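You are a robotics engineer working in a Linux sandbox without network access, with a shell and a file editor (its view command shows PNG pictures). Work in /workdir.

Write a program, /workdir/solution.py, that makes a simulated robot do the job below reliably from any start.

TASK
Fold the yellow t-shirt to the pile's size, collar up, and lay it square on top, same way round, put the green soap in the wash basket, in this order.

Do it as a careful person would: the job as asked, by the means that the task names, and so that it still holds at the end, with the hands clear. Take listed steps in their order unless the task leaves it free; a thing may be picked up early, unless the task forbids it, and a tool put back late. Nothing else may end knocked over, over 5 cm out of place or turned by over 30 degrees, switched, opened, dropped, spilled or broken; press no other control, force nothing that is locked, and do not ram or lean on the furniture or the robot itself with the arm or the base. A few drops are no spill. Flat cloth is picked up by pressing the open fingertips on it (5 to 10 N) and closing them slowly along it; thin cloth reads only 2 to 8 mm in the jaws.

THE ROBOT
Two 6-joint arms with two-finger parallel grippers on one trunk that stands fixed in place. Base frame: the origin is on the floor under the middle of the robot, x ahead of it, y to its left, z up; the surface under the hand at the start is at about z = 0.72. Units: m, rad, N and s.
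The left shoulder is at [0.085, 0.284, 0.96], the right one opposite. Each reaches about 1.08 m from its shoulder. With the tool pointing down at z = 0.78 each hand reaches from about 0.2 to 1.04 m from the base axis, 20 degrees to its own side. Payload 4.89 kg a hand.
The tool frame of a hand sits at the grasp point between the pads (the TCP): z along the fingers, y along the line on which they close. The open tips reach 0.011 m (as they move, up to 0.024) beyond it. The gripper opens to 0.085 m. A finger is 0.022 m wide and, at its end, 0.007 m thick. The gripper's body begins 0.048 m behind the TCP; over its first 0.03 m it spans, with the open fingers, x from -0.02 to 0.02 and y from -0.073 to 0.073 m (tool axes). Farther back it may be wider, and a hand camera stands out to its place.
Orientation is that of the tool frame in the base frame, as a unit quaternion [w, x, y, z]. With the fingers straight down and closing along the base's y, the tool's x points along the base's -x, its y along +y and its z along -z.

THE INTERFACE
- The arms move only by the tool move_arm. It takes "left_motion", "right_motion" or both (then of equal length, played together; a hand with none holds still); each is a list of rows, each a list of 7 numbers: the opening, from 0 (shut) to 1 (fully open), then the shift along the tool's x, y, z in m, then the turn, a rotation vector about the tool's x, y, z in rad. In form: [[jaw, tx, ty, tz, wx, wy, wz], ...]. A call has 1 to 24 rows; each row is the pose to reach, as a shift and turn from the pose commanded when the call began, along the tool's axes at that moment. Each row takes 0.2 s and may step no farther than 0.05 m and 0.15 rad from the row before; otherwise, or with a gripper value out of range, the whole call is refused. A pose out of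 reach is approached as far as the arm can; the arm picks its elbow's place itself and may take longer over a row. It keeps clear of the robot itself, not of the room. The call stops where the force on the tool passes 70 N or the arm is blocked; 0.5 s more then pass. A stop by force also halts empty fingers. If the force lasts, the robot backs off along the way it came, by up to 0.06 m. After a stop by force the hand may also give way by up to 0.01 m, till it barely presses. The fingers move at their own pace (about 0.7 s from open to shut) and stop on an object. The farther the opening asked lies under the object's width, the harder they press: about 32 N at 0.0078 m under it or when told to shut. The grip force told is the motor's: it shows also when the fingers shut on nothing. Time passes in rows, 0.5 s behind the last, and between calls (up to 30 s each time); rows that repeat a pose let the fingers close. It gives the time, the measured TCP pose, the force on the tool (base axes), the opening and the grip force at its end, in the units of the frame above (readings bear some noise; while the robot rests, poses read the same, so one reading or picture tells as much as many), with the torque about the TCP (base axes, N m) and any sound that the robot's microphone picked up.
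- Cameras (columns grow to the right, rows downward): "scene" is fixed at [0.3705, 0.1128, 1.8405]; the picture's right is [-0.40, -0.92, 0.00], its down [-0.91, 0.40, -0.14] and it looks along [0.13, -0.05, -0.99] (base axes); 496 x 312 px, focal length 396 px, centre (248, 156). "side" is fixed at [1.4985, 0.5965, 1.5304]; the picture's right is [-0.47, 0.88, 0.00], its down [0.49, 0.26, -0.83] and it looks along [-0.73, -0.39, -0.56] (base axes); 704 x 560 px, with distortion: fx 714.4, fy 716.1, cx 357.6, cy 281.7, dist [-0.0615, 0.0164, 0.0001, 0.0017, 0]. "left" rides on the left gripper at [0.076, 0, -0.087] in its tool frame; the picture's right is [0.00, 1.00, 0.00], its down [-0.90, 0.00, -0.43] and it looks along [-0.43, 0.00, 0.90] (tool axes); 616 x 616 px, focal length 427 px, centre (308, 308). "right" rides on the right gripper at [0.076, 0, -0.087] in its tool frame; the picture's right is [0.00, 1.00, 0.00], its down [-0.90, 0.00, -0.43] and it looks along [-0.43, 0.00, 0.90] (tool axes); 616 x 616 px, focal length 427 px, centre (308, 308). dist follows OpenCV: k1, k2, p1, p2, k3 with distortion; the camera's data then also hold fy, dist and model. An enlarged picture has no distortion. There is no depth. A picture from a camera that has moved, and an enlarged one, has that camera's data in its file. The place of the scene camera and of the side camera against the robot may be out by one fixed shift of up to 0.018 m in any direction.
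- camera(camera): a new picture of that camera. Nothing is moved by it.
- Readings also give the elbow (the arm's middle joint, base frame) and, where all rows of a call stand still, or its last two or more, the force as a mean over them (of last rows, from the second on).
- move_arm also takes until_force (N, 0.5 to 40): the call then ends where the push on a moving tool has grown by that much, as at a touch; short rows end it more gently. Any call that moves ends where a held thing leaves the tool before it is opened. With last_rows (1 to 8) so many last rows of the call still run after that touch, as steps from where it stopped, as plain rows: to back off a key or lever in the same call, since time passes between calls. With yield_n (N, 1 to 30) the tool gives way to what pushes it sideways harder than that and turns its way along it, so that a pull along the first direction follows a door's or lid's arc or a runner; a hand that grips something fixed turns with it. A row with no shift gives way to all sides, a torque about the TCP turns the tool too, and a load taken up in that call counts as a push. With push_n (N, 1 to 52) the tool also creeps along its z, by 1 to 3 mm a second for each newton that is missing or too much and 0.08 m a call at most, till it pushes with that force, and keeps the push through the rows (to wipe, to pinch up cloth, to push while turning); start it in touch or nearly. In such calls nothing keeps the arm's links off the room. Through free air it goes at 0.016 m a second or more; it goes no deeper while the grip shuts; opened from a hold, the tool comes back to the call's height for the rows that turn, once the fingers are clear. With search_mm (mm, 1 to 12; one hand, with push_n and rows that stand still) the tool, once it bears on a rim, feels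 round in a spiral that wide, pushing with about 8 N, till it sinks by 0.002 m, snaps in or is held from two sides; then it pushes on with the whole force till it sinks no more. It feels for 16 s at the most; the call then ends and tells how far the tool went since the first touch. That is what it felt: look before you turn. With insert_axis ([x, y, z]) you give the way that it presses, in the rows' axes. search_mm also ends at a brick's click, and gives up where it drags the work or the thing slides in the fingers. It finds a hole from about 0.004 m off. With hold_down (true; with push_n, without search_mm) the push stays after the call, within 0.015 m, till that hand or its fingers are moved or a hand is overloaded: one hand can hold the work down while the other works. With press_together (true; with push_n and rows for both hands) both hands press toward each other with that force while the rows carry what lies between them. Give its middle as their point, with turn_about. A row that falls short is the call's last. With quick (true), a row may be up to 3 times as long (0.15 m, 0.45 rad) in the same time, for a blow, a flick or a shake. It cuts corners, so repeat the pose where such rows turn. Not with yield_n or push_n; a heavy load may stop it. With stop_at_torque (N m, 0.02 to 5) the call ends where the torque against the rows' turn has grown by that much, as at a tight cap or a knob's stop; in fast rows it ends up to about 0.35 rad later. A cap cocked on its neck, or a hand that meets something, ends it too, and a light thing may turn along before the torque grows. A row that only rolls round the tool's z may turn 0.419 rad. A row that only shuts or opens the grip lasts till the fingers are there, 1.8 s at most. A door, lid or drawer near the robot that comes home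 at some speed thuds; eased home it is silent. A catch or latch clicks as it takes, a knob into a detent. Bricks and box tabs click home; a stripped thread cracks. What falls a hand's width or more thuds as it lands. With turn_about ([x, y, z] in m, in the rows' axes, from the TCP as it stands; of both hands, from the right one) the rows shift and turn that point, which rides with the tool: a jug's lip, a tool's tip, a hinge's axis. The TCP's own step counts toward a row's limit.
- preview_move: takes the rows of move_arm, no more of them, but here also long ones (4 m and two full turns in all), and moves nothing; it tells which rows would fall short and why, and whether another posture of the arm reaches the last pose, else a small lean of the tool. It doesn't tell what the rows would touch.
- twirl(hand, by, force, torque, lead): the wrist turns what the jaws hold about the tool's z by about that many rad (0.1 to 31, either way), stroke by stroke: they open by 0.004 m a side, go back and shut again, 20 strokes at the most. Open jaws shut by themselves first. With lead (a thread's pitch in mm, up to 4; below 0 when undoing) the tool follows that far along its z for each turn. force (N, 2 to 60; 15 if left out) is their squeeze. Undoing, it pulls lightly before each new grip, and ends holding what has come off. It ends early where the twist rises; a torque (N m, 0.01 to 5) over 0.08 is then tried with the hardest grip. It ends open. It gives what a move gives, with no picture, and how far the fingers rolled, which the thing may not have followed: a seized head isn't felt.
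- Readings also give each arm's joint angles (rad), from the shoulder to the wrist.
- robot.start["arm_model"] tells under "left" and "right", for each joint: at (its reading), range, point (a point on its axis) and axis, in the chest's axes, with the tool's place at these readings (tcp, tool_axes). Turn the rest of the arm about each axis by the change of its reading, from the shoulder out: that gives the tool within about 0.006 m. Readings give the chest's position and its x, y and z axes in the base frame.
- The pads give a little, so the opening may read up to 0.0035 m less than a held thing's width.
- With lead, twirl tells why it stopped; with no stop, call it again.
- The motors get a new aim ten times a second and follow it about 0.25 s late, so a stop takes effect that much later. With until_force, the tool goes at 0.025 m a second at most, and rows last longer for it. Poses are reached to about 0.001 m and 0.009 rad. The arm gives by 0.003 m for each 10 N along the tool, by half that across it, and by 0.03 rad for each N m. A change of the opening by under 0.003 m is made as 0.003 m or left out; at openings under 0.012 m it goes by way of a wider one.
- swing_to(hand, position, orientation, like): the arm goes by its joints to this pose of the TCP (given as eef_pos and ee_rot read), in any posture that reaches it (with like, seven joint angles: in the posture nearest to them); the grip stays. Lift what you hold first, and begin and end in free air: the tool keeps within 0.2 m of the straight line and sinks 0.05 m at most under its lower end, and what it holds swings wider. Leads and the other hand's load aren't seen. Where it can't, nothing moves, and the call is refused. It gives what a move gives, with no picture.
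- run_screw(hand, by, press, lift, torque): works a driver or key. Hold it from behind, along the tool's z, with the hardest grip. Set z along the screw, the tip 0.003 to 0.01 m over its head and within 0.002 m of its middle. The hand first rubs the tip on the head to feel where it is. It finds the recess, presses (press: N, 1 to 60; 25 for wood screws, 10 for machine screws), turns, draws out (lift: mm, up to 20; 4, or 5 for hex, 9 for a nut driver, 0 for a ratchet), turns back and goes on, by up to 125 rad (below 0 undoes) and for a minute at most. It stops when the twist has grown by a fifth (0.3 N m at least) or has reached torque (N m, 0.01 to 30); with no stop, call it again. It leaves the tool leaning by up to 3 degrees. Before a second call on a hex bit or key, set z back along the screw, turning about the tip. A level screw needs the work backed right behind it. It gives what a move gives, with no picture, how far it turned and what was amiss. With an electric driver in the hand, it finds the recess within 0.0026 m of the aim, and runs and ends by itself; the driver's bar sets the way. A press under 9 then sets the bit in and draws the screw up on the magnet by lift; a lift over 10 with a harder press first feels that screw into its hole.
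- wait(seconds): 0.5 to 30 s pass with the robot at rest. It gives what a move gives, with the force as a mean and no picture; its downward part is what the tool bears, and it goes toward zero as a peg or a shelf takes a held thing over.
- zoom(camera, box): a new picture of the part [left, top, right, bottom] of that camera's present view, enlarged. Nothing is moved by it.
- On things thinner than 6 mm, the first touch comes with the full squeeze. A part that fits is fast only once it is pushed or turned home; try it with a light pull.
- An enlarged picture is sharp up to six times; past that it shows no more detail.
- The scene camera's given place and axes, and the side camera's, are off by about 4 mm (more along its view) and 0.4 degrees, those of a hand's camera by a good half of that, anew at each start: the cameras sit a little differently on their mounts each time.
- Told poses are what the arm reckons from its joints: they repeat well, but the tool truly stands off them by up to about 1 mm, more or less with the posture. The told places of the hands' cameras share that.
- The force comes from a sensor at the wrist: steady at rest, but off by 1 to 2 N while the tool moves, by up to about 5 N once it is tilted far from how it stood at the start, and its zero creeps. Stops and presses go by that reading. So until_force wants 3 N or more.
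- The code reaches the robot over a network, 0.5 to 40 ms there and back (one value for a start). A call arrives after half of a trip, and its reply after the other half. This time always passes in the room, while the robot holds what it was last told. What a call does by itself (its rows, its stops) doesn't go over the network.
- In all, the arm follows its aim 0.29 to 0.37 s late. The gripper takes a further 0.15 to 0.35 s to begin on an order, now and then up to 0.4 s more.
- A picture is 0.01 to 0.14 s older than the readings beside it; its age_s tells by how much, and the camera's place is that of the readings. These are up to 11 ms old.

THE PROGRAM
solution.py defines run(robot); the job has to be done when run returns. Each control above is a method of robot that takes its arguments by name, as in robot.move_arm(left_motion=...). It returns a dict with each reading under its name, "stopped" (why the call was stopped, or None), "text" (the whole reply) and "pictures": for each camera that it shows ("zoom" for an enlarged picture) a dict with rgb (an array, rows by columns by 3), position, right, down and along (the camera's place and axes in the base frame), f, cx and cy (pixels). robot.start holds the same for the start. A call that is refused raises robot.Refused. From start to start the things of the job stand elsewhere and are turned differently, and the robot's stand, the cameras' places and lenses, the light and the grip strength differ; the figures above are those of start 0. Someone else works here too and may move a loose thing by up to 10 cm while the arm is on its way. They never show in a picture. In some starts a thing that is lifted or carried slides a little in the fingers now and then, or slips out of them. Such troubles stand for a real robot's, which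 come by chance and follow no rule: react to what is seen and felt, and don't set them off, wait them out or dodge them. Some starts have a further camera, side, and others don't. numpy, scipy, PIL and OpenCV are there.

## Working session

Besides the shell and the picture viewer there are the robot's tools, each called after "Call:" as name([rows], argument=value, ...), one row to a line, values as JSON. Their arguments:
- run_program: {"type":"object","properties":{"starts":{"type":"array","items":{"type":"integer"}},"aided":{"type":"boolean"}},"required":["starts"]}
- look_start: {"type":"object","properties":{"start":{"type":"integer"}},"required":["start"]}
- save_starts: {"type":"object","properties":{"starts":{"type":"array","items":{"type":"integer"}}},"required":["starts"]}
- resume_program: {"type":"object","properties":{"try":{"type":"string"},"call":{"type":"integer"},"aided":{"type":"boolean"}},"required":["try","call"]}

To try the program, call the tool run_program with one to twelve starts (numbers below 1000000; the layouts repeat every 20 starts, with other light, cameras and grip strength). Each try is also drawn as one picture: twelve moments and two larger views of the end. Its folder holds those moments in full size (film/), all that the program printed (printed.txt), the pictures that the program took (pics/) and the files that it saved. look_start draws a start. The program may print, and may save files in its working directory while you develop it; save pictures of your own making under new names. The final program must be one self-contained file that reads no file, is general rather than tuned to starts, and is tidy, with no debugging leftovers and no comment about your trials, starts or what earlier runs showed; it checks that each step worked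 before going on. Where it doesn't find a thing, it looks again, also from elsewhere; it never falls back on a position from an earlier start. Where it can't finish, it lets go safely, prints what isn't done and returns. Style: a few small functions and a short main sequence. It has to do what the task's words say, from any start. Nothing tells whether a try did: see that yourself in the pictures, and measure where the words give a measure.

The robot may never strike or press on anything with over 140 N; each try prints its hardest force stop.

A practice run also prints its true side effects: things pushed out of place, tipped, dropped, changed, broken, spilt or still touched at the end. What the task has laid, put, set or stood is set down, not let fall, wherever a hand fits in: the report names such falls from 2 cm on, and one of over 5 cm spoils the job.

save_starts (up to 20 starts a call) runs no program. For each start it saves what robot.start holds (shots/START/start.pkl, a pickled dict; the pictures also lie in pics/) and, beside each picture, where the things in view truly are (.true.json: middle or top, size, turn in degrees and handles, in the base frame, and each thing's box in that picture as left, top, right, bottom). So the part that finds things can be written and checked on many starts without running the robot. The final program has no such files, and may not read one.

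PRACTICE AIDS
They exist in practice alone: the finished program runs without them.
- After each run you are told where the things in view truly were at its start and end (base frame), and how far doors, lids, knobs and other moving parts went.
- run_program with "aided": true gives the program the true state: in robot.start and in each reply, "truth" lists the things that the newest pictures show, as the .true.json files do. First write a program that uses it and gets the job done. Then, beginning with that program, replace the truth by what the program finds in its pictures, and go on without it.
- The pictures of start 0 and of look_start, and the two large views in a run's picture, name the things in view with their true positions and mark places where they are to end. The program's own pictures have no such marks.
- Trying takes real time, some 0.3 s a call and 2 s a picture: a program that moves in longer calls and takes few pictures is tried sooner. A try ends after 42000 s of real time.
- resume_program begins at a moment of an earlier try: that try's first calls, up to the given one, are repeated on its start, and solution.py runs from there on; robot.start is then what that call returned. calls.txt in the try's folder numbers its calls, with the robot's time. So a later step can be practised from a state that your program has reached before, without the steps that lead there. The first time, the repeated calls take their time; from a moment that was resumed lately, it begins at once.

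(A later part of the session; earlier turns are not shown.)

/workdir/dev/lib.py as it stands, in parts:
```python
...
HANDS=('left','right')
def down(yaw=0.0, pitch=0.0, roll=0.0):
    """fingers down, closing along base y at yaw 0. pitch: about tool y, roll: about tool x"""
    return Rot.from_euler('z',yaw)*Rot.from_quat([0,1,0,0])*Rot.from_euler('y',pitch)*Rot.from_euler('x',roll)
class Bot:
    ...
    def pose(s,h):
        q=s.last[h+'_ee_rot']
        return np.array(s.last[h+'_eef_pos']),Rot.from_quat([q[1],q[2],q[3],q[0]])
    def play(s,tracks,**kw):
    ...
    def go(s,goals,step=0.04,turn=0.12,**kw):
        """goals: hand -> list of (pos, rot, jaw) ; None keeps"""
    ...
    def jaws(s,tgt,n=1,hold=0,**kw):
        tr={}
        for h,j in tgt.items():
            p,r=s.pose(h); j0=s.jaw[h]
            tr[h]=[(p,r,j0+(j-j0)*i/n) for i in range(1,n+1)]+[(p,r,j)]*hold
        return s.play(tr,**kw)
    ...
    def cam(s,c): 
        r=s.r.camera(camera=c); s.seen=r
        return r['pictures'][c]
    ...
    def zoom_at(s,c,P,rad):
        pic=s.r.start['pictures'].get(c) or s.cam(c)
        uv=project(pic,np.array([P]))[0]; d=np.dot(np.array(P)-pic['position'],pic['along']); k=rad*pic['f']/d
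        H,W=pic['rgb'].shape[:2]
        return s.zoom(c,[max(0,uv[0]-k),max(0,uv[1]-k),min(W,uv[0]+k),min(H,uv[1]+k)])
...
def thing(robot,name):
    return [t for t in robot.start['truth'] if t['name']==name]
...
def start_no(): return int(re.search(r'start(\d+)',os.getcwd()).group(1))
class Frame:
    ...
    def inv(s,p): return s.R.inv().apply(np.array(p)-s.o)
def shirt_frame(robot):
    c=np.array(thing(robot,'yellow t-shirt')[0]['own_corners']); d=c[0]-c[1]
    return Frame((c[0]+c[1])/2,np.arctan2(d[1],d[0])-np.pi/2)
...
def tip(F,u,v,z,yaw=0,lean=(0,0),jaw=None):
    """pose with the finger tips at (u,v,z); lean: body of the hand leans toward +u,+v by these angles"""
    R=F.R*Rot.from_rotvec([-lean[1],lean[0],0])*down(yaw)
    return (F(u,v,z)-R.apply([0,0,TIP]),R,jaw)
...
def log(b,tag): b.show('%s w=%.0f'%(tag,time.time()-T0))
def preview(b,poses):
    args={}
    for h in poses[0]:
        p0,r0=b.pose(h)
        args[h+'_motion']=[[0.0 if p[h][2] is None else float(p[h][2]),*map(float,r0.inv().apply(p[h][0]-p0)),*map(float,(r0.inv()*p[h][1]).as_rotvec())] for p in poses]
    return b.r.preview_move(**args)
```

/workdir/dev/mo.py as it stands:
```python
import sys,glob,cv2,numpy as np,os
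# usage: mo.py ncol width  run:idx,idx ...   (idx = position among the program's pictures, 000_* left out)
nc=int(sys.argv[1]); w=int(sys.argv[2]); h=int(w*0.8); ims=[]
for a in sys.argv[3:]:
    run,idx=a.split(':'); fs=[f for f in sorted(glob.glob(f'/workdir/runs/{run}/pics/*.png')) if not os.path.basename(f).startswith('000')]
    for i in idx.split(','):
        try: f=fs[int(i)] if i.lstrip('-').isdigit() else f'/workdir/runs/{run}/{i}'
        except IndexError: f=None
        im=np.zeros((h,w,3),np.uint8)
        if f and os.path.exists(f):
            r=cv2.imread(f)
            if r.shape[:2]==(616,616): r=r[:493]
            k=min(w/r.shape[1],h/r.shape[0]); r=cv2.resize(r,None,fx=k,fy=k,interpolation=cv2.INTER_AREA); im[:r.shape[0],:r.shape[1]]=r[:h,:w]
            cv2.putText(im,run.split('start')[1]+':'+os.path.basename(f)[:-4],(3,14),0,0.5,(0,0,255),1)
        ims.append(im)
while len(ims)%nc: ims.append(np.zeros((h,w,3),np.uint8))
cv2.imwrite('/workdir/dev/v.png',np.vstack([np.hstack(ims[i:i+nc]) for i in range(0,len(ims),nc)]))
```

```bash
cd /workdir; cat > dev/kin.py <<'E'
import sys; sys.path.insert(0,'/workdir/dev')
from lib import *
import pickle,json,glob
from scipy.optimize import least_squares
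AM=pickle.load(open('/workdir/shots/0/start.pkl','rb'))['arm_model']
IDX=[0,1,3,4,5,6]
def fk(h,q):
    m=AM[h]; R=np.eye(3); t=np.array([0,0,0.96]); pts=[]; axs=[]
    for i,qq in zip(IDX,q):
        p=np.array(m['point'][i]); a=np.array(m['axis'][i]); a=a/np.linalg.norm(a)
        pts.append(R@p+t); axs.append(R@a)
        Ri=cv2.Rodrigues(a*(qq-m['at'][i]))[0]
        t=t+R@(p-Ri@p); R=R@Ri
    return R@np.array(m['tcp'])+t,R@np.array(m['tool_axes']).T,pts,axs
def ik(h,p,R,q0=None):
    m=AM[h]; lo,hi=np.array([m['range'][i] for i in IDX]).T
    q0=np.array([m['at'][i] for i in IDX]) if q0 is None else q0
    Rm=R.as_matrix()
    def f(q):
        a,b,_,_=fk(h,q); return np.r_[a-p,0.3*cv2.Rodrigues(b@Rm.T)[0].ravel()]
    r=least_squares(f,np.clip(q0,lo+1e-3,hi-1e-3),bounds=(lo,hi),xtol=1e-6,ftol=1e-6,max_nfev=60)
    return r.x,np.linalg.norm(r.fun)
def caps(h,q):
    p,R,P,A=fk(h,q); s=1 if h=='left' else -1
    lat=A[1]*s  # outward
    z=R[:,2]
    return {'base':(P[0]-[0,0,0.16],P[0]+[0,0,0.02],0.065),'sh':(P[0],P[1],0.06),'upper':(P[1],P[2]-lat*0.131,0.055),'elb':(P[2]-lat*0.131,P[2],0.055),
      'fore':(P[2],P[3],0.042),'w1':(P[3],P[4],0.042),'w2':(P[4],P[5]+z*-0.1,0.042),'w3':(P[5]-z*0.12,p-z*0.09,0.042),
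      'cam':(p-z*0.087,p-z*0.087+R[:,0]*0.076,0.02),'fing':(p-z*0.065-R[:,1]*0.04,p-z*0.065+R[:,1]*0.04,0.02)}
def segd(a,b,c,d):
    t=np.linspace(0,1,12)[:,None]; P=a+(b-a)*t; e=d-c; u=np.clip((P-c)@e/(e@e+1e-12),0,1)
    return np.linalg.norm(P-(c+u[:,None]*e),axis=1).min()
def clear(ql,qr):
    L,Rr=caps('left',ql),caps('right',qr)
    return min((segd(*a[:2],*b[:2])-a[2]-b[2],i,j) for i,a in L.items() for j,b in Rr.items())
def selfclear(h,q):
    C=caps(h,q)
    return min((segd(*C[i][:2],*C[j][:2])-C[i][2]-C[j][2],i,j) for i in ('base','sh','upper') for j in ('w1','w2','w3','cam','fing'))
def layout(s):
    T={}
    for f in sorted(glob.glob(f'/workdir/shots/{s}/pics/*.true.json')):
        for t in json.load(open(f))['things']:
            if 'centre' in t and (t['name'] not in T or t['centre'][2]>T[t['name']]['centre'][2]): T[t['name']]=t
    c=np.array(T['yellow t-shirt']['own_corners']); d=c[0]-c[1]
    pl=T['folded yellow t-shirt']
    return Frame((c[0]+c[1])/2,np.arctan2(d[1],d[0])-np.pi/2),Frame(pl['centre'],np.radians(pl['yaw']+90)),T
def check(ps):
    ql,el=ik('left',*ps['left'][:2]); qr,er=ik('right',*ps['right'][:2]); c=clear(ql,qr); sc=selfclear('right',qr)
    return 'e%3.0f/%2.0f elb%.2f c%4.0f %4s-%-5s s%4.0f'%(el*1e3,er*1e3,ql[2],c[0]*1e3,c[1],c[2],sc[0]*1e3)
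if __name__=='__main__':
    print(check({'left':(np.array([0.6093,0.0904,0.8634]),down(-0.018)),'right':(np.array([0.4175,0.0918,0.8593]),down(-0.018))}))
    for s in range(20):
        F,G,T=layout(s); out=[]
        for (u,z,lu) in ((0.125,0.25,-0.6),(-0.115,0.06,0.0)):
            out.append(check({'left':tip(G,u,0.07,z,-np.pi/2,(lu,0.45)),'right':tip(G,u,-0.07,z,np.pi/2,(lu*0,-0.2))}))
        print('%2d'%s,G.o[:2],'%3.0f'%np.degrees(G.yaw),' | '.join(out))
E
python3 dev/kin.py
```

```text
e  0/ 0 elb1.68 c  18   w1-w3    s 290
 0 [ 0.391 -0.33 ]  15 e  0/ 0 elb1.61 c 136   w3-w3    s 268 | e  0/ 0 elb1.76 c  33   w3-sh    s  38
 1 [ 0.396 -0.424]  -9 e  0/ 0 elb1.19 c 136   w3-w3    s 260 | e  0/ 0 elb1.55 c  52   w3-sh    s  10
 2 [ 0.465 -0.451] -23 e  0/ 0 elb0.74 c 136   w3-w3    s 275 | e  0/ 0 elb1.32 c 128   w3-w3    s  45
 3 [ 0.498 -0.425] -23 e  0/ 0 elb0.76 c 136   w3-w3    s 282 | e  0/ 0 elb1.35 c 128   w3-w3    s  68
 4 [ 0.407 -0.399]  -1 e  0/ 0 elb1.31 c 136   w3-w3    s 267 | e  0/ 0 elb1.61 c  50   w3-sh    s  30
 5 [ 0.514 -0.459]  -1 e  0/ 0 elb0.80 c 136   w3-w3    s 295 | e  0/ 0 elb1.23 c 126   w1-sh    s 143
 6 [ 0.574 -0.497]   9 e  0/ 0 elb0.36 c 136   w3-w3    s 295 | e  0/ 0 elb0.90 c 128   w3-w3    s 217
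 7 [ 0.331 -0.493]  10 e  0/ 0 elb1.10 c  23   w1-upper s 257 | e  0/11 elb1.27 c -76   w3-sh    s  66
 8 [ 0.432 -0.402]  -5 e  0/ 0 elb1.23 c 136   w3-w3    s 273 | e  0/ 0 elb1.57 c  82   w3-sh    s  42
 9 [ 0.533 -0.344]   8 e  0/ 0 elb1.28 c 136   w3-w3    s 295 | e  0/ 0 elb1.57 c 128   w3-w3    s 149
10 [ 0.492 -0.407] -11 e  0/ 0 elb1.01 c 136   w3-w3    s 286 | e  0/ 0 elb1.46 c 128   w3-w3    s  84
11 [ 0.485 -0.448]   8 e  0/ 0 elb1.00 c 136   w3-w3    s 293 | e  0/ 0 elb1.29 c  80   w2-sh    s 140
12 [ 0.501 -0.367]  25 e  0/ 0 elb1.32 c 136   w3-w3    s 295 | e  0/ 0 elb1.45 c  84   w2-upper s 169
13 [ 0.505 -0.437]   1 e  0/ 0 elb0.95 c 136   w3-w3    s 293 | e  0/ 0 elb1.33 c 125   w1-sh    s 134
14 [ 0.513 -0.348]  10 e  0/ 0 elb1.32 c 136   w3-w3    s 294 | e  0/ 0 elb1.59 c 128   w3-w3    s 139
15 [ 0.461 -0.415]   8 e  0/ 0 elb1.19 c 136   w3-w3    s 287 | e  0/ 0 elb1.45 c  69   w3-sh    s 111
16 [ 0.497 -0.415]   3 e  0/ 0 elb1.08 c 136   w3-w3    s 292 | e  0/ 0 elb1.41 c 124   w3-sh    s 126
17 [ 0.484 -0.501]  22 e  0/ 0 elb0.78 c  96   w1-upper s 295 | e  0/ 0 elb0.94 c   8   w1-sh    s 192
18 [ 0.448 -0.385]   5 e  0/ 0 elb1.31 c 136   w3-w3    s 282 | e  0/ 0 elb1.58 c  78   w3-sh    s  79
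19 [ 0.498 -0.437]  -1 e  0/ 0 elb0.95 c 136   w3-w3    s 292 | e  0/ 0 elb1.34 c 127   w2-sh    s 124
```

```bash
cd /workdir; cat >> dev/lib.py <<'E'
import builtins
def print(*a,**k):
    with open('log.txt','a') as f: builtins.print(*a,file=f)
def seq(*ps): return {h:[p[h] for p in ps] for h in ps[0]}
def shirt_truth(b): return [t for t in b.seen['truth'] if t['name']=='yellow t-shirt'][0]
def pile_frame(robot):
    pl=max(thing(robot,'folded yellow t-shirt'),key=lambda t:t['centre'][2]); return Frame(pl['centre'],np.radians(pl['yaw']+90))
def report(b,F,tag):
    t=shirt_truth(b); f=lambda P:[np.round(F.inv(p)*1000).astype(int).tolist() for p in P]
    print('##',tag,'outline',f(t['corners']),'own',f(t['own_corners']),'neck',f([t['neck']]),'top',t['top_z'],t['lies_open'])
    return np.array([F.inv(p) for p in t['corners']]),F.inv(t['neck'])
def pinch(b,hands,steps,N=7):
    tr={h:[(*b.pose(h),j) for j in steps] for h in hands}
    b.play(tr,push_n=N); log(b,'pinched')
E
cat > dev/e4.py <<'E'
def survey(b,F,u,v=0.0,z=0.45):
    b.go({'left':tip(F,u-0.05,v+0.17,z,0,jaw=1),'right':tip(F,u-0.05,v-0.17,z,0,jaw=1)},step=0.048,turn=0.14); log(b,'survey')
    b.cam('left'); b.cam('right')
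def side(b,F,s,tilt,k,h,steps,a=0.095,op=0.4,stretch=0.002,end=0.0,v0=0.0):
    far,near=('left','right') if s>0 else ('right','left')
    U={far:0.398,near:0.022}; sg={far:1,near:-1}
    def P(v,z,t=0,st=0,jaw=None): return {h_:tip(F,U[h_]+sg[h_]*st,v0+s*v,z,0,(0,s*t),jaw) for h_ in HANDS}
    pre={h_:tip(F,U[h_],v0+(0.12 if h_=='left' else -0.12),0.2,0,jaw=op) for h_ in HANDS}
    b.go(seq(pre,P(a,0.06,jaw=op),P(a,0.02,jaw=op),P(a,0.004,jaw=op)),step=0.048,turn=0.14); log(b,'at')
    pinch(b,HANDS,steps)
    b.go(seq(P(a-0.01,0.025,0,stretch),P(a-k*h,h,0,stretch)),step=0.03); log(b,'top')
    b.zoom_at('side',F(0.22,0,0.07),0.26)
    ze=0.008+0.012*np.sin(tilt)
    b.go(seq(P(a+end,ze,tilt,stretch)),step=0.025); log(b,'down')
    b.cam(near)
    b.jaws({h_:0.25 for h_ in HANDS}); log(b,'open')
    back={h_:tip(F,U[h_],v0+(0.17 if h_=='left' else -0.17),0.25,0,jaw=op) for h_ in HANDS}
    b.go(seq(P(a+end+0.04*np.sin(tilt),ze+0.04,tilt),P(a+end,0.12,0),back),step=0.048,turn=0.14); log(b,'off')
def lay(b,pose,L,top,edge,tilt,shot):
    """pose(u,z,tilt)-> poses; the held edge ends at u=edge, the cloth trailing toward +u"""
    e=edge+0.01
    b.go(seq(pose(e+L+0.02,top+L+0.02,0)),step=0.035); log(b,'over'); shot()
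    b.go(seq(pose(e+L+0.02,top+L-0.035,0),pose(e+L-0.035,top+L-0.035,0),pose(e+0.1,top+0.1,tilt/2)),step=0.025); log(b,'mid'); shot()
    b.go(seq(pose(e,top+0.01+0.012*np.sin(tilt),tilt)),step=0.025); log(b,'down'); shot()
    b.jaws({h:0.3 for h in pose(0,0,0)}); log(b,'open')
    b.go(seq(pose(e-0.04*np.sin(tilt),top+0.06,tilt),pose(e,top+0.15,0)),step=0.04); log(b,'off')
def run(robot):
    b=Bot(robot); F=shirt_frame(robot); G=pile_frame(robot); n=start_no()//20
    steps=[[0.28,0.16,0,0],[0.2,0,0],[0,0],[0.36,0.32,0.28,0.24,0.2,0.16,0,0],[0.28,0.16,0,0],[0.2,0,0]][n]
    tilt=[0.6,0.6,0.6,0.3,0.0,0.6][n]; end=[0.01,0.02,0.03,0.02,0.02,0.01][n]
    print(preview(b,[{'left':tip(F,0.2,0.02,0.1),'right':tip(F,0.2,-0.02,0.1)}])['text'])
    survey(b,F,0.15)
    side(b,F,1,tilt,1.0,0.18,steps,end=end)
    b.zoom_at('scene',F(0.22,0,0),0.3); b.cam('left'); c,neck=report(b,F,'fold1')
    vl=np.sort(c[:,1])[2:].mean()
    side(b,F,-1,tilt,1.0,0.16,steps,end=0.0,v0=vl-0.095)
    survey(b,F,0.15,z=0.38); b.zoom_at('side',F(0.22,0,0.03),0.26); c,neck=report(b,F,'fold2')
    vc=c[:,1].mean(); w=np.sort(c[:,1])[2:].mean()-np.sort(c[:,1])[:2].mean(); uf=neck[0]-0.222
    ll,lr=[(0.45,0.2),(0.1,0.1),(0.2,0.2),(0.2,0.2),(0.2,0.2),(0.3,0.3)][n]; hv=w/2-[0.025,0.025,0.025,0.025,0.025,0.035][n]
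    def two(Fr,vc,st=0.0,jaw=None):
        return lambda u,z,t:{'left':tip(Fr,u,vc+hv+st,z,-np.pi/2,(-t,ll),jaw),'right':tip(Fr,u,vc-hv-st,z,np.pi/2,(-t,-lr),jaw)}
    P=two(F,vc,0,0.45)
    b.go(seq(P(uf,0.07,0),P(uf,0.03,0),P(uf,0.01,0)),step=0.048,turn=0.14); log(b,'at')
    pinch(b,HANDS,steps)
    P=two(F,vc,0.001)
    b.go(seq(P(uf+0.01,0.03,0),P(uf+0.19,0.22,0),P(uf+0.2,0.28,0)),step=0.03); log(b,'top'); b.zoom_at('side',F(0.35,0,0.13),0.26)
    shotG=lambda:b.zoom_at('side',G(0.05,0,0.12),0.24)
    if n in (0,1,5):
        lay(b,two(G,0,0.001),0.215,0.042,-0.1145,0.3,shotG)
    else:
        lay(b,P,0.215,0.0,uf,0.5,lambda:None)
        survey(b,F,0.25,z=0.33); b.zoom_at('side',F(0.3,0,0.03),0.2); c,neck=report(b,F,'fold3')
        u0=np.sort(c[:,0])[:2].mean(); u1=neck[0]; vc=c[:,1].mean(); vr=np.sort(c[:,1])[:2].mean()
        if n==2:
            b.go({'left':[tip(F,0.2,0.4,0.3),tip(F,0.2,0.4,0.3)],'right':[tip(F,u0+0.025,vc,z,np.pi/2,jaw=0.55) for z in (0.07,0.035,0.015)]},step=0.048,turn=0.14); log(b,'at')
            pinch(b,['right'],[0.4]+steps)
            b.go({'right':[tip(F,u0+0.035,vc,0.04,np.pi/2),tip(F,u0+0.2,vc,0.22,np.pi/2),tip(F,u0+0.2,vc,0.28,np.pi/2)]},step=0.03); log(b,'top'); b.zoom_at('side',F(0.35,0,0.13),0.26)
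            lay(b,lambda u,z,t:{'right':tip(G,u,0,z,np.pi/2,(-t,0))},0.215,0.042,-0.1145,0.3,shotG)
        if n==3:
            um=(u0+u1)/2
            b.go({'left':[tip(F,0.2,0.4,0.3),tip(F,0.2,0.4,0.3)],'right':[tip(F,um,vr+0.025,z,0,jaw=0.6) for z in (0.07,0.035,0.015)]},step=0.048,turn=0.14); log(b,'at')
            pinch(b,['right'],[0.5,0.4]+steps)
            b.go({'right':[tip(F,um,vr+0.035,0.04),tip(F,um,vr+0.17,0.18),tip(F,um,vr+0.17,0.25)]},step=0.03); log(b,'top'); b.zoom_at('side',F(0.35,0,0.13),0.26)
            lay(b,lambda u,z,t:{'right':tip(G,0,u,z,0,(0,-t))},0.175,0.042,-0.0945,0.5,shotG)
        if n==4:
            P=two(F,vc,0,0.55); up=u1-0.04
            b.go(seq(P(up,0.07,0),P(up,0.035,0),P(up,0.015,0)),step=0.048,turn=0.14); log(b,'at')
            pinch(b,HANDS,[0.4]+steps); P=two(F,vc,0.001)
            b.go(seq(P(up-0.01,0.03,0),P(up-0.17,0.2,0),P(up-0.17,0.28,0)),step=0.03); log(b,'top'); b.zoom_at('side',F(0.35,0,0.13),0.26)
            Q=two(G,0,0.001)
            lay(b,lambda u,z,t:Q(-u,z,-t),0.195,0.042,-0.085,0.5,shotG)
    b.go({'left':tip(F,0.2,0.2,0.3,jaw=1),'right':tip(G,-0.02,0,0.33,jaw=1)},step=0.048,turn=0.14); log(b,'away')
    b.zoom_at('side',G(0,0,0.03),0.17); b.cam('right'); report(b,G,'end')
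E
cat dev/lib.py dev/e4.py > solution.py; python3 -m py_compile solution.py
```

```text
(no output)
```

Call:
run_program(starts=[0,20,40,60,80,100], aided=true)

```text
start 0: the program ran to its end; ended at 72 s after 41 calls; force stops 0; side effects: none; picture: runs/005_start0/film.png
truly, at the start (base frame, m): yellow t-shirt middle [0.53, 0.043, 0.722], its own corners (two of the hem, then the upper outer ends) [[0.302, 0.213, 0.722], [0.296, -0.119, 0.722], [0.64, -0.211, 0.723], [0.649, 0.293, 0.723]], the middle of its top edge [0.733, 0.039, 0.722], 100% lying open; green soap middle [0.661, -0.288, 0.738], turned -152.0 degrees; wash basket top [0.59, 0.43, 0.726], turned -90.0 degrees; wash basket middle [0.59, 0.43, 0.75], turned -90.0 degrees; folded yellow t-shirt middle [0.391, -0.33, 0.751], turned -75.0 degrees; folded yellow t-shirt middle [0.405, -0.329, 0.73], turned -78.0 degrees
truly, at the end (base frame, m): yellow t-shirt middle [0.41, -0.333, 0.769], its own corners (two of the hem, then the upper outer ends) [[0.479, -0.212, 0.761], [0.489, -0.41, 0.739], [0.519, -0.388, 0.754], [0.462, -0.32, 0.767]], the middle of its top edge [0.506, -0.283, 0.75], 35% lying open; green soap middle [0.661, -0.288, 0.738], turned -152.0 degrees; wash basket top [0.59, 0.43, 0.726], turned -90.0 degrees; folded yellow t-shirt middle [0.391, -0.33, 0.751], turned -75.0 degrees; folded yellow t-shirt middle [0.405, -0.329, 0.73], turned -78.0 degrees; wash basket middle [0.59, 0.43, 0.75], turned -90.0 degrees

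start 20: the program ran to its end; ended at 71 s after 41 calls; force stops 0; side effects: none; picture: runs/005_start20/film.png
truly, at the start (base frame, m): yellow t-shirt middle [0.53, 0.043, 0.722], its own corners (two of the hem, then the upper outer ends) [[0.302, 0.213, 0.722], [0.296, -0.119, 0.722], [0.64, -0.211, 0.723], [0.649, 0.293, 0.723]], the middle of its top edge [0.733, 0.039, 0.722], 100% lying open; green soap middle [0.661, -0.288, 0.738], turned -152.0 degrees; wash basket top [0.59, 0.43, 0.726], turned -90.0 degrees; wash basket middle [0.59, 0.43, 0.75], turned -90.0 degrees; folded yellow t-shirt middle [0.391, -0.33, 0.751], turned -75.0 degrees; folded yellow t-shirt middle [0.405, -0.329, 0.73], turned -78.0 degrees
truly, at the end (base frame, m): yellow t-shirt middle [0.433, -0.32, 0.769], its own corners (two of the hem, then the upper outer ends) [[0.442, -0.223, 0.722], [0.51, -0.412, 0.725], [0.514, -0.36, 0.761], [0.484, -0.235, 0.746]], the middle of its top edge [0.532, -0.306, 0.722], 36% lying open; green soap middle [0.661, -0.288, 0.738], turned -152.0 degrees; wash basket top [0.59, 0.43, 0.726], turned -90.0 degrees; folded yellow t-shirt middle [0.391, -0.33, 0.751], turned -75.0 degrees; folded yellow t-shirt middle [0.405, -0.329, 0.73], turned -78.0 degrees; wash basket middle [0.59, 0.43, 0.75], turned -90.0 degrees

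start 40: the program ran to its end; ended at 92 s after 54 calls; force stops 0; side effects: none; picture: runs/005_start40/film.png
truly, at the start (base frame, m): yellow t-shirt middle [0.53, 0.043, 0.722], its own corners (two of the hem, then the upper outer ends) [[0.302, 0.213, 0.722], [0.296, -0.119, 0.722], [0.64, -0.211, 0.723], [0.649, 0.293, 0.723]], the middle of its top edge [0.733, 0.039, 0.722], 100% lying open; green soap middle [0.661, -0.288, 0.738], turned -152.0 degrees; wash basket top [0.59, 0.43, 0.726], turned -90.0 degrees; folded yellow t-shirt middle [0.391, -0.33, 0.751], turned -75.0 degrees; wash basket middle [0.59, 0.43, 0.75], turned -90.0 degrees; folded yellow t-shirt middle [0.405, -0.329, 0.73], turned -78.0 degrees
truly, at the end (base frame, m): yellow t-shirt middle [0.474, -0.296, 0.765], its own corners (two of the hem, then the upper outer ends) [[0.408, -0.244, 0.763], [0.413, -0.364, 0.763], [0.515, -0.267, 0.721], [0.602, -0.22, 0.721]], the middle of its top edge [0.593, -0.195, 0.722], 33% lying open; green soap middle [0.661, -0.288, 0.738], turned -152.0 degrees; wash basket top [0.59, 0.43, 0.726], turned -90.0 degrees; folded yellow t-shirt middle [0.391, -0.33, 0.751], turned -75.0 degrees; folded yellow t-shirt middle [0.405, -0.329, 0.73], turned -78.0 degrees; wash basket middle [0.59, 0.43, 0.75], turned -90.0 degrees

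start 60: the program ran to its end; ended at 106 s after 54 calls; force stops 0; side effects: none; picture: runs/005_start60/film.png
truly, at the start (base frame, m): yellow t-shirt middle [0.53, 0.043, 0.722], its own corners (two of the hem, then the upper outer ends) [[0.302, 0.213, 0.722], [0.296, -0.119, 0.722], [0.64, -0.211, 0.723], [0.649, 0.293, 0.723]], the middle of its top edge [0.733, 0.039, 0.722], 100% lying open; green soap middle [0.661, -0.288, 0.738], turned -152.0 degrees; wash basket top [0.59, 0.43, 0.726], turned -90.0 degrees; wash basket middle [0.59, 0.43, 0.75], turned -90.0 degrees; folded yellow t-shirt middle [0.391, -0.33, 0.751], turned -75.0 degrees; folded yellow t-shirt middle [0.405, -0.329, 0.73], turned -78.0 degrees
truly, at the end (base frame, m): yellow t-shirt middle [0.391, -0.311, 0.762], its own corners (two of the hem, then the upper outer ends) [[0.437, -0.159, 0.722], [0.461, -0.414, 0.756], [0.485, -0.386, 0.763], [0.44, -0.197, 0.749]], the middle of its top edge [0.503, -0.305, 0.763], 37% lying open; green soap middle [0.661, -0.288, 0.738], turned -152.0 degrees; wash basket top [0.59, 0.43, 0.726], turned -90.0 degrees; folded yellow t-shirt middle [0.392, -0.334, 0.751], turned -75.0 degrees; folded yellow t-shirt middle [0.405, -0.329, 0.73], turned -78.0 degrees; wash basket middle [0.59, 0.43, 0.75], turned -90.0 degrees

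start 80: the program ran to its end; ended at 103 s after 54 calls; force stops 0; side effects: none; picture: runs/005_start80/film.png
truly, at the start (base frame, m): yellow t-shirt middle [0.53, 0.043, 0.722], its own corners (two of the hem, then the upper outer ends) [[0.302, 0.213, 0.722], [0.296, -0.119, 0.722], [0.64, -0.211, 0.723], [0.649, 0.293, 0.723]], the middle of its top edge [0.733, 0.039, 0.722], 100% lying open; green soap middle [0.661, -0.288, 0.738], turned -152.0 degrees; wash basket top [0.59, 0.43, 0.726], turned -90.0 degrees; wash basket middle [0.59, 0.43, 0.75], turned -90.0 degrees; folded yellow t-shirt middle [0.391, -0.33, 0.751], turned -75.0 degrees; folded yellow t-shirt middle [0.405, -0.329, 0.73], turned -78.0 degrees
truly, at the end (base frame, m): yellow t-shirt middle [0.376, -0.302, 0.765], its own corners (two of the hem, then the upper outer ends) [[0.359, -0.165, 0.728], [0.491, -0.312, 0.771], [0.478, -0.366, 0.764], [0.414, -0.3, 0.767]], the middle of its top edge [0.454, -0.291, 0.767], 37% lying open; green soap middle [0.661, -0.288, 0.738], turned -152.0 degrees; wash basket top [0.59, 0.43, 0.726], turned -90.0 degrees; folded yellow t-shirt middle [0.391, -0.33, 0.751], turned -75.0 degrees; folded yellow t-shirt middle [0.405, -0.329, 0.73], turned -78.0 degrees; wash basket middle [0.59, 0.43, 0.75], turned -90.0 degrees

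start 100: the program ran to its end; ended at 74 s after 41 calls; force stops 0; side effects: none; picture: runs/005_start100/film.png
truly, at the start (base frame, m): yellow t-shirt middle [0.53, 0.043, 0.722], its own corners (two of the hem, then the upper outer ends) [[0.302, 0.213, 0.722], [0.296, -0.119, 0.722], [0.64, -0.211, 0.723], [0.649, 0.293, 0.723]], the middle of its top edge [0.733, 0.039, 0.722], 100% lying open; green soap middle [0.661, -0.288, 0.738], turned -152.0 degrees; wash basket top [0.59, 0.43, 0.726], turned -90.0 degrees; wash basket middle [0.59, 0.43, 0.75], turned -90.0 degrees; folded yellow t-shirt middle [0.391, -0.33, 0.751], turned -75.0 degrees; folded yellow t-shirt middle [0.405, -0.329, 0.73], turned -78.0 degrees
truly, at the end (base frame, m): yellow t-shirt middle [0.443, -0.362, 0.781], its own corners (two of the hem, then the upper outer ends) [[0.529, -0.338, 0.747], [0.511, -0.37, 0.762], [0.51, -0.369, 0.783], [0.465, -0.264, 0.765]], the middle of its top edge [0.55, -0.393, 0.746], 22% lying open; green soap middle [0.661, -0.288, 0.738], turned -152.0 degrees; wash basket top [0.59, 0.43, 0.726], turned -90.0 degrees; folded yellow t-shirt middle [0.391, -0.33, 0.751], turned -75.0 degrees; folded yellow t-shirt middle [0.405, -0.329, 0.73], turned -78.0 degrees; wash basket middle [0.59, 0.43, 0.75], turned -90.0 degrees
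```

```bash
cd /workdir; for r in runs/005_*; do echo == $r; grep -E '^(##|stop|pinch|away|every|left|right)' $r/log.txt | sed -E 's/ p=\[[^]]*\]//g' | cut -c1-250; done
```

```text
== runs/005_start0
left hand would fall short: row 1 (row 1: the arm would meet the other arm; short by 0.024 m and 0.0 rad; another posture of the arm reaches the last pose)
right hand would fall short: row 1 (row 1: the arm would meet the other arm; short by 0.013 m and 0.0 rad; another posture of the arm reaches the last pose)
pinched w=917 t=13.9 | l F=[0.8, 0.2, 5.7] o=0.0044 g=6 | r F=[0.5, 0.9, 6.4] o=0.0048 g=7
## fold1 outline [[425, 115, 9], [5, 115, 16], [6, -143, 3], [353, -225, 2]] own [[5, 58, 1], [6, -143, 3], [353, -225, 2], [343, -25, 1]] neck [[436, 28, 2]] top 0.74 0.8
pinched w=2026 t=34.6 | l F=[-0.9, -0.2, 7.1] o=0.0052 g=7 | r F=[0.6, 1.3, 6.1] o=0.0048 g=5
## fold2 outline [[417, 111, 3], [6, 112, 7], [9, -91, 5], [423, -86, 12]] own [[4, 57, 2], [9, -35, 2], [357, 48, 5], [341, -33, 1]] neck [[433, 21, 2]] top 0.74 0.56
pinched w=2538 t=54.0 | l F=[1.8, -0.5, 6.0] o=0.0044 g=32 | r F=[-1.3, 0.1, 6.5] o=0.0036 g=32
away w=3081 t=71.5 | l F=[0.7, -0.4, -0.7] o=0.0853 g=0 | r F=[0.8, 0.1, -0.1] o=0.0848 g=0
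## end outline [[109, 120, 49], [-84, 94, 70], [-81, -101, 63], [96, -142, 11]] own [[116, 91, 41], [74, -103, 19], [109, -89, 34], [71, -9, 47]] neck [[123, 16, 30]] top 0.801 0.35
== runs/005_start100
left hand would fall short: row 1 (row 1: the arm would meet the other arm; short by 0.033 m and 0.0 rad; another posture of the arm reaches the last pose)
right hand would fall short: row 1 (row 1: the arm would meet the other arm; short by 0.019 m and 0.0 rad; another posture of the arm reaches the last pose)
pinched w=1238 t=17.0 | l F=[-1.0, -0.4, 8.3] o=0.0028 g=20 | r F=[1.1, -0.3, 6.5] o=0.0053 g=4
stopped: stopped in row 3 (right hand): the held thing left the tool; the commanded pose is now the measured one
## fold1 outline [[383, 186, 2], [29, 176, 2], [13, -156, 2], [362, -234, 2]] own [[29, 176, 2], [13, -156, 2], [362, -234, 2], [390, 175, 1]] neck [[441, 20, 2]] top 0.755 0.93
pinched w=2145 t=35.9 | l F=[1.3, -0.8, 5.9] o=0.0048 g=13 | r F=[0.9, 0.0, 7.1] o=0.0060 g=3
## fold2 outline [[374, 190, 3], [14, 159, 10], [10, -27, 11], [447, -17, 8]] own [[14, 159, 10], [14, 108, 1], [357, 20, 1], [381, 179, 2]] neck [[439, 13, 6]] top 0.755 0.52
pinched w=2624 t=55.9 | l F=[-0.2, 1.1, 7.1] o=0.0000 g=17 | r F=[-1.3, -1.2, 6.8] o=0.0044 g=21
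stopped: stopped in row 5 (left hand): the arm was blocked (arm near the other arm); the commanded pose is now the measured one
away w=3153 t=73.8 | l F=[-0.2, -0.4, -0.1] o=0.0851 g=0 | r F=[-0.4, -0.4, -0.7] o=0.0851 g=0
## end outline [[149, 9, 73], [-46, 2, 58], [-76, -96, 53], [135, -129, 16]] own [[131, -43, 27], [106, -70, 42], [105, -68, 63], [89, 45, 45]] neck [[137, -102, 26]] top 0.812 0.22
== runs/005_start20
left hand would fall short: row 1 (row 1: the arm would meet the other arm; short by 0.023 m and 0.0 rad; another posture of the arm reaches the last pose)
right hand would fall short: row 1 (row 1: the arm would meet the other arm; short by 0.024 m and 0.0 rad; another posture of the arm reaches the last pose)
pinched w=837 t=13.2 | l F=[-0.7, -1.3, 7.4] o=0.0020 g=39 | r F=[-0.1, 0.8, 7.1] o=0.0009 g=39
## fold1 outline [[430, 109, 10], [6, 109, 2], [14, -135, 2], [356, -225, 5]] own [[17, 50, 2], [14, -135, 2], [356, -225, 5], [338, -22, 2]] neck [[438, 29, 2]] top 0.748 0.79
pinched w=1904 t=35.4 | l F=[0.7, 1.3, 6.9] o=0.0020 g=38 | r F=[-1.0, 0.4, 6.8] o=0.0035 g=12
## fold2 outline [[426, 105, 12], [8, 105, 2], [16, -90, 22], [427, -90, 20]] own [[17, 46, 2], [15, -48, 4], [364, 25, 9], [340, -24, 1]] neck [[440, 17, 2]] top 0.746 0.6
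pinched w=2417 t=54.8 | l F=[-1.2, -0.4, 6.2] o=0.0020 g=39 | r F=[-0.6, -0.3, 5.8] o=0.0020 g=30
stopped: stopped in row 1 (left hand): the arm was blocked (arm near the other arm); the commanded pose is now the measured one
away w=2951 t=71.2 | l F=[-0.5, -0.1, -0.4] o=0.0853 g=0 | r F=[-0.1, 0.1, -0.6] o=0.0847 g=0
## end outline [[106, 137, 7], [-67, 95, 55], [-69, -94, 70], [124, -125, 30]] own [[77, 90, 2], [94, -110, 5], [111, -61, 41], [114, 68, 26]] neck [[142, -13, 2]] top 0.801 0.36
== runs/005_start40
left hand would fall short: row 1 (row 1: the arm would meet the other arm; short by 0.034 m and 0.0 rad; another posture of the arm reaches the last pose)
right hand would fall short: row 1 (row 1: the arm would meet the other arm; short by 0.021 m and 0.0 rad; another posture of the arm reaches the last pose)
pinched w=760 t=12.1 | l F=[-1.5, -1.7, 6.8] o=0.0060 g=4 | r F=[-1.6, 0.4, 7.2] o=0.0000 g=16
## fold1 outline [[184, 130, 2], [37, -149, 2], [381, -222, 3], [454, 101, 3]] own [[184, 130, 2], [37, -149, 2], [391, -214, 2], [393, -9, 1]] neck [[448, 45, 2]] top 0.762 0.69
pinched w=1557 t=30.6 | l F=[-1.3, -0.1, -0.2] o=0.0000 g=17 | r F=[-0.3, 0.2, 2.6] o=0.0000 g=17
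## fold2 outline [[184, 130, 2], [37, -149, 2], [381, -222, 2], [454, 101, 3]] own [[184, 130, 2], [37, -149, 2], [391, -214, 2], [393, -9, 1]] neck [[448, 45, 2]] top 0.762 0.69
pinched w=1839 t=50.4 | l F=[0.2, -0.5, 0.4] o=0.0000 g=15 | r F=[0.3, 0.7, -0.7] o=0.0000 g=16
## fold3 outline [[184, 130, 2], [37, -149, 2], [381, -222, 2], [454, 101, 3]] own [[184, 130, 2], [37, -149, 2], [391, -214, 2], [393, -9, 1]] neck [[448, 45, 2]] top 0.762 0.69
pinched w=2339 t=76.7 | l F=[-1.0, -0.7, 0.5] o=0.0852 g=0 | r F=[1.0, -0.6, 6.8] o=0.0080 g=8
away w=2874 t=92.3 | l F=[-0.6, -0.2, 0.2] o=0.0852 g=0 | r F=[-0.4, -0.1, -0.8] o=0.0852 g=0
## end outline [[141, 157, 2], [-77, -8, 43], [-43, -88, 47], [267, 42, 9]] own [[39, 79, 43], [12, -39, 43], [136, 29, 1], [232, 52, 1]] neck [[230, 78, 2]] top 0.839 0.33
== runs/005_start60
left hand would fall short: row 1 (row 1: the arm would meet the other arm; short by 0.02 m and 0.0 rad; another posture of the arm reaches the last pose)
right hand would fall short: row 1 (row 1: the arm would meet the other arm; short by 0.025 m and 0.0 rad; another posture of the arm reaches the last pose)
pinched w=1041 t=14.9 | l F=[0.7, -0.6, 5.6] o=0.0048 g=5 | r F=[-0.4, 0.7, 6.9] o=0.0052 g=5
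## fold1 outline [[425, 123, 15], [7, 125, 16], [6, -133, 2], [354, -217, 2]] own [[5, 65, 2], [6, -133, 2], [354, -217, 2], [339, -3, 1]] neck [[436, 37, 2]] top 0.741 0.79
pinched w=2241 t=40.0 | l F=[1.2, 1.0, 7.3] o=0.0052 g=5 | r F=[0.2, -0.6, 6.1] o=0.0048 g=3
## fold2 outline [[8, 121, 7], [7, -77, 5], [422, -80, 9], [424, 113, 13]] own [[5, 64, 2], [8, -21, 1], [357, 59, 6], [334, -13, 5]] neck [[434, 27, 2]] top 0.741 0.55
pinched w=2925 t=66.9 | l F=[0.7, -0.4, 6.1] o=0.0044 g=3 | r F=[-1.0, 1.1, 7.2] o=0.0040 g=6
## fold3 outline [[400, 169, 18], [222, 113, 22], [224, -82, 16], [396, -138, 11]] own [[393, 146, 9], [373, -100, 8], [408, -57, 1], [414, 73, 12]] neck [[438, 16, 2]] top 0.761 0.38
pinched w=3541 t=90.6 | l F=[0.1, -1.5, 0.1] o=0.0852 g=0 | r F=[0.0, 2.0, 7.0] o=0.0100 g=21
away w=4208 t=106.3 | l F=[0.4, -0.9, -0.6] o=0.0852 g=0 | r F=[-0.2, 0.6, 0.1] o=0.0852 g=0
## end outline [[94, 152, 10], [-82, 127, 38], [-102, -59, 53], [74, -125, 40]] own [[89, 153, 2], [46, -99, 36], [76, -78, 43], [82, 116, 29]] neck [[115, -5, 43]] top 0.796 0.37
== runs/005_start80
left hand would fall short: row 1 (row 1: the arm would meet the other arm; short by 0.034 m and 0.0 rad; another posture of the arm reaches the last pose)
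right hand would fall short: row 1 (row 1: the arm would meet the other arm; short by 0.021 m and 0.0 rad; another posture of the arm reaches the last pose)
pinched w=992 t=13.3 | l F=[0.7, -1.4, 6.8] o=0.0036 g=20 | r F=[0.2, 1.3, 6.7] o=0.0049 g=5
## fold1 outline [[425, 124, 15], [7, 123, 17], [5, -131, 2], [353, -216, 2]] own [[7, 65, 2], [5, -131, 2], [353, -216, 2], [314, 35, 1]] neck [[435, 38, 2]] top 0.739 0.79
pinched w=2147 t=35.3 | l F=[1.1, -0.3, 6.8] o=0.0040 g=20 | r F=[-0.9, -0.5, 8.5] o=0.0052 g=4
## fold2 outline [[420, 118, 7], [7, 122, 5], [8, -85, 2], [421, -78, 10]] own [[7, 65, 2], [8, -40, 2], [352, 54, 11], [314, 29, 1]] neck [[433, 29, 2]] top 0.743 0.58
pinched w=2827 t=58.7 | l F=[-0.1, -0.5, 7.6] o=0.0068 g=5 | r F=[1.4, -0.3, 7.3] o=0.0052 g=5
## fold3 outline [[415, 140, 26], [211, 113, 15], [218, -84, 20], [405, -130, 19]] own [[401, 119, 6], [382, -115, 11], [410, -49, 2], [380, 17, 6]] neck [[433, 27, 2]] top 0.756 0.38
pinched w=3689 t=85.9 | l F=[1.2, -1.4, 7.3] o=0.0079 g=5 | r F=[0.2, 1.1, 8.0] o=0.0072 g=7
stopped: stopped in row 1 (left hand): the arm was blocked (arm near the other arm); the commanded pose is now the measured one
away w=4249 t=102.8 | l F=[1.4, 0.3, -0.2] o=0.0848 g=0 | r F=[0.6, -0.3, -0.2] o=0.0851 g=0
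## end outline [[-22, 203, 2], [-133, 125, 27], [-68, -100, 49], [89, -132, 35]] own [[12, 168, 8], [101, -8, 51], [75, -57, 44], [30, 23, 47]] neck [[71, 21, 47]] top 0.795 0.37
```

```bash
cd /workdir; ls runs/005_start0/pics | grep png | tr '\n' ' '; echo; ls runs/005_start60/pics | grep png | tr '\n' ' '; python3 dev/mo.py 4 400 005_start0:6,9,10,11,12,13,14,15 005_start60:10,11,12,14 005_start80:10,11,12,14
```

```text
000_left.png 000_right.png 000_scene.png 000_side.png 003_left.png 004_right.png 010_zoom.png 013_right.png 016_zoom.png 017_left.png 023_zoom.png 025_left.png 031_left.png 032_right.png 033_zoom.png 038_zoom.png 041_zoom.png 043_zoom.png 046_zoom.png 051_zoom.png 052_right.png 
000_left.png 000_right.png 000_scene.png 000_side.png 003_left.png 004_right.png 010_zoom.png 013_right.png 016_zoom.png 017_left.png 023_zoom.png 026_left.png 031_left.png 032_right.png 033_zoom.png 039_zoom.png 048_left.png 049_right.png 050_zoom.png 056_zoom.png 059_zoom.png 061_zoom.png 063_zoom.png 068_zoom.png 069_right.png 
```

View /workdir/dev/v.png

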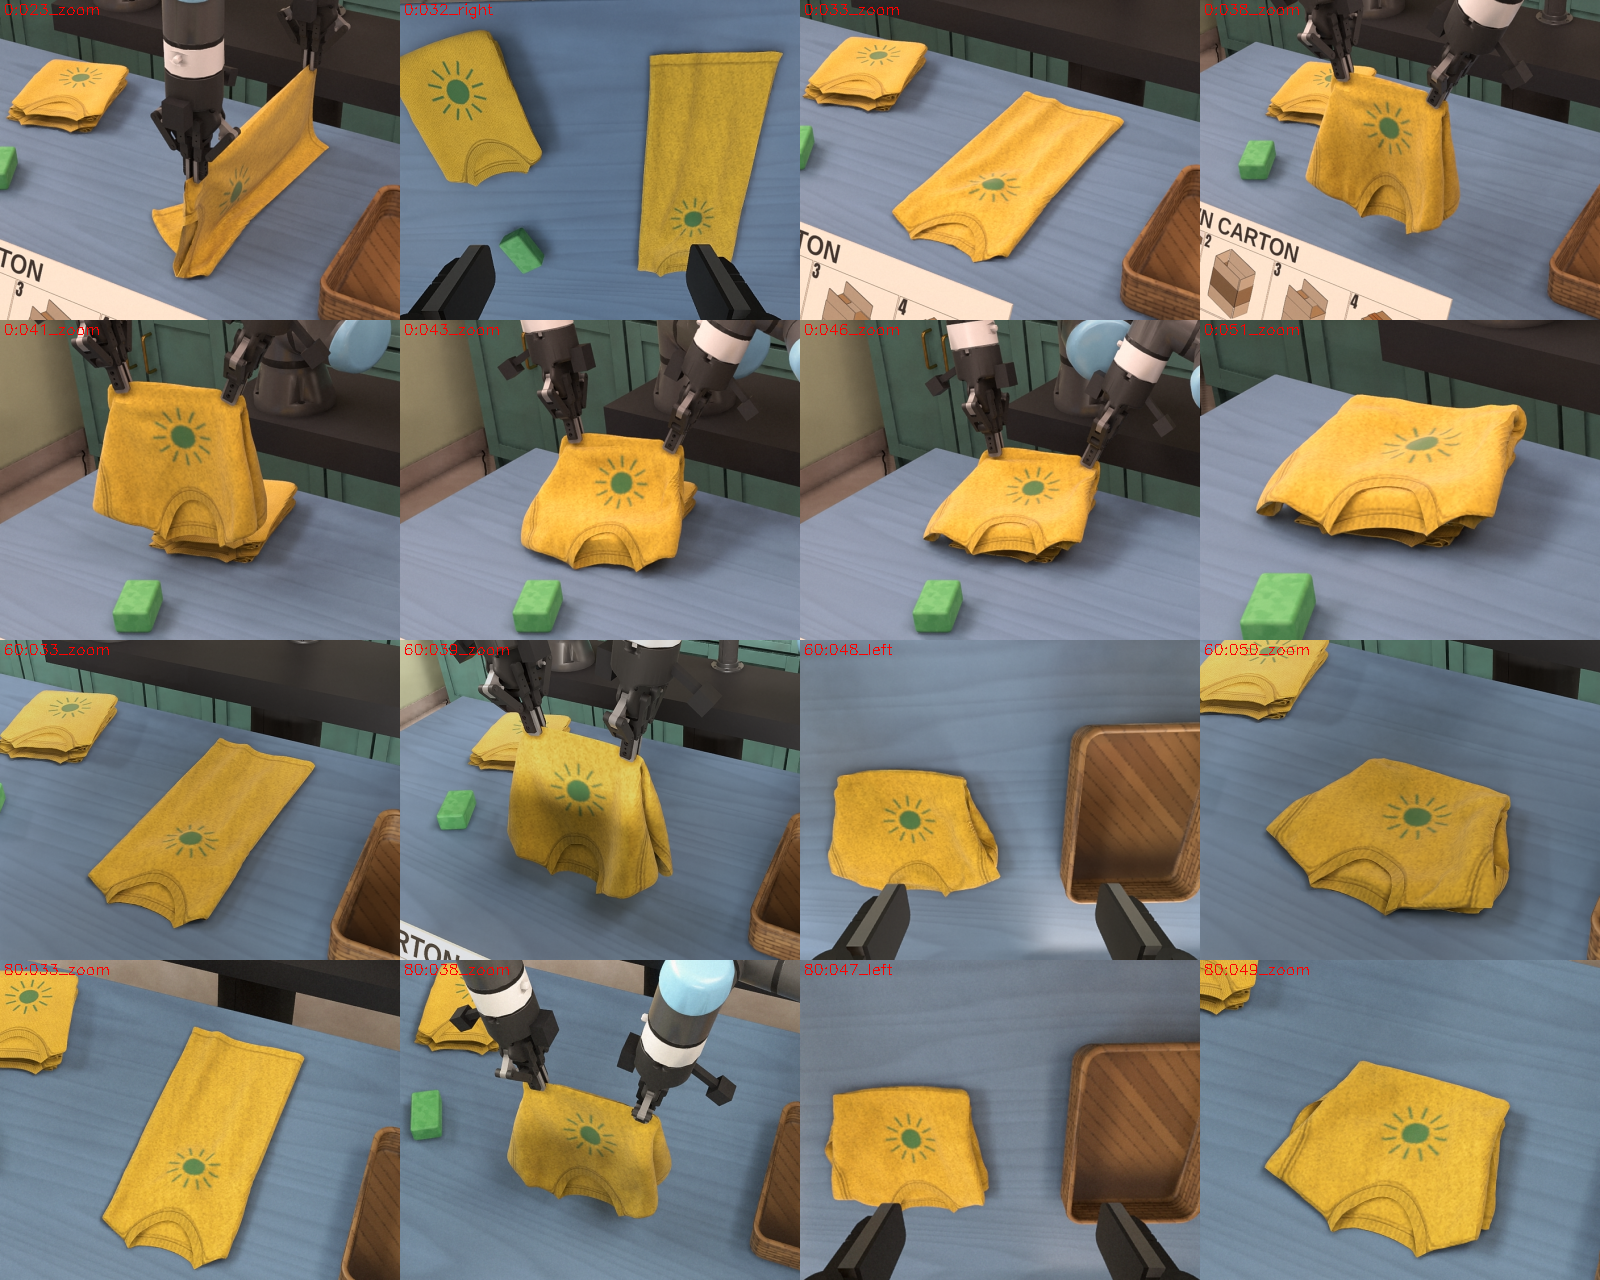

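```bash
cd /workdir; python3 dev/mo.py 4 400 005_start60:15,16,18,19 005_start80:15,16,18,19 005_start20:2,3,11,12 005_start40:2,3,4,5; for r in 0 20 60; do echo == $r; grep -E '^(at|pinched|top|down)' runs/005_start$r/log.txt | sed -E 's/ F=\[[^]]*\]//g; s/p=\[[^,]*,[^,]*, ([^]]*)\]/z=\1/g' | head -12; done
```

```text
== 0
at w=77 t=6.3 | l z=0.7469 o=0.0335 g=0 | r z=0.7485 o=0.0340 g=0
pinched w=917 t=13.9 | l z=0.7465 o=0.0044 g=6 | r z=0.7466 o=0.0048 g=7
top w=1107 t=16.3 | l z=0.9198 o=0.0040 g=4 | r z=0.9203 o=0.0048 g=6
down w=1322 t=19.1 | l z=0.7559 o=0.0040 g=4 | r z=0.7547 o=0.0044 g=6
at w=1497 t=27.6 | l z=0.7472 o=0.0340 g=0 | r z=0.7468 o=0.0324 g=0
pinched w=2026 t=34.6 | l z=0.7466 o=0.0052 g=7 | r z=0.7467 o=0.0048 g=5
top w=2144 t=36.8 | l z=0.901 o=0.0048 g=6 | r z=0.9001 o=0.0044 g=4
down w=2245 t=39.4 | l z=0.754 o=0.0048 g=6 | r z=0.7548 o=0.0044 g=5
at w=2367 t=49.8 | l z=0.752 o=0.0388 g=0 | r z=0.754 o=0.0380 g=0
pinched w=2538 t=54.0 | l z=0.7497 o=0.0044 g=32 | r z=0.7495 o=0.0036 g=32
top w=2662 t=57.2 | l z=1.0196 o=0.0040 g=32 | r z=1.0202 o=0.0036 g=32
down w=3009 t=66.0 | l z=0.8255 o=0.0040 g=32 | r z=0.8311 o=0.0036 g=32
== 20
at w=75 t=6.1 | l z=0.7475 o=0.0339 g=0 | r z=0.7491 o=0.0345 g=0
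pinched w=837 t=13.2 | l z=0.7455 o=0.0020 g=39 | r z=0.7462 o=0.0009 g=39
top w=1042 t=15.7 | l z=0.9196 o=0.0020 g=39 | r z=0.9217 o=0.0009 g=38
down w=1264 t=18.7 | l z=0.7553 o=0.0020 g=39 | r z=0.7548 o=0.0000 g=35
at w=1411 t=28.3 | l z=0.7484 o=0.0351 g=0 | r z=0.7481 o=0.0351 g=0
pinched w=1904 t=35.4 | l z=0.7461 o=0.0020 g=38 | r z=0.7464 o=0.0035 g=12
top w=2024 t=37.7 | l z=0.9011 o=0.0020 g=38 | r z=0.8991 o=0.0035 g=11
down w=2153 t=40.4 | l z=0.7546 o=0.0020 g=38 | r z=0.7556 o=0.0035 g=11
at w=2267 t=51.4 | l z=0.7536 o=0.0383 g=0 | r z=0.7537 o=0.0383 g=0
pinched w=2417 t=54.8 | l z=0.7467 o=0.0020 g=39 | r z=0.7484 o=0.0020 g=30
top w=2509 t=58.1 | l z=1.0215 o=0.0020 g=39 | r z=1.0213 o=0.0020 g=30
down w=2890 t=65.7 | l z=0.8331 o=0.0020 g=39 | r z=0.8401 o=0.0020 g=30
== 60
at w=76 t=6.3 | l z=0.7469 o=0.0335 g=0 | r z=0.7484 o=0.0341 g=0
pinched w=1041 t=14.9 | l z=0.7462 o=0.0048 g=5 | r z=0.7467 o=0.0052 g=5
top w=1252 t=17.5 | l z=0.9196 o=0.0044 g=4 | r z=0.9204 o=0.0052 g=5
down w=1449 t=20.4 | l z=0.7542 o=0.0044 g=5 | r z=0.7536 o=0.0048 g=4
at w=1611 t=29.3 | l z=0.7471 o=0.0324 g=0 | r z=0.7485 o=0.0348 g=0
pinched w=2241 t=40.0 | l z=0.7462 o=0.0052 g=5 | r z=0.7467 o=0.0048 g=3
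top w=2315 t=42.2 | l z=0.9019 o=0.0048 g=5 | r z=0.9009 o=0.0032 g=21
down w=2425 t=45.6 | l z=0.7547 o=0.0048 g=4 | r z=0.7542 o=0.0032 g=21
at w=2557 t=57.0 | l z=0.754 o=0.0384 g=0 | r z=0.7547 o=0.0380 g=0
pinched w=2925 t=66.9 | l z=0.7489 o=0.0044 g=3 | r z=0.7495 o=0.0040 g=6
top w=2996 t=70.1 | l z=1.0191 o=0.0023 g=21 | r z=1.0206 o=0.0032 g=4
down w=3141 t=75.9 | l z=0.7562 o=0.0023 g=21 | r z=0.7559 o=0.0032 g=4
```

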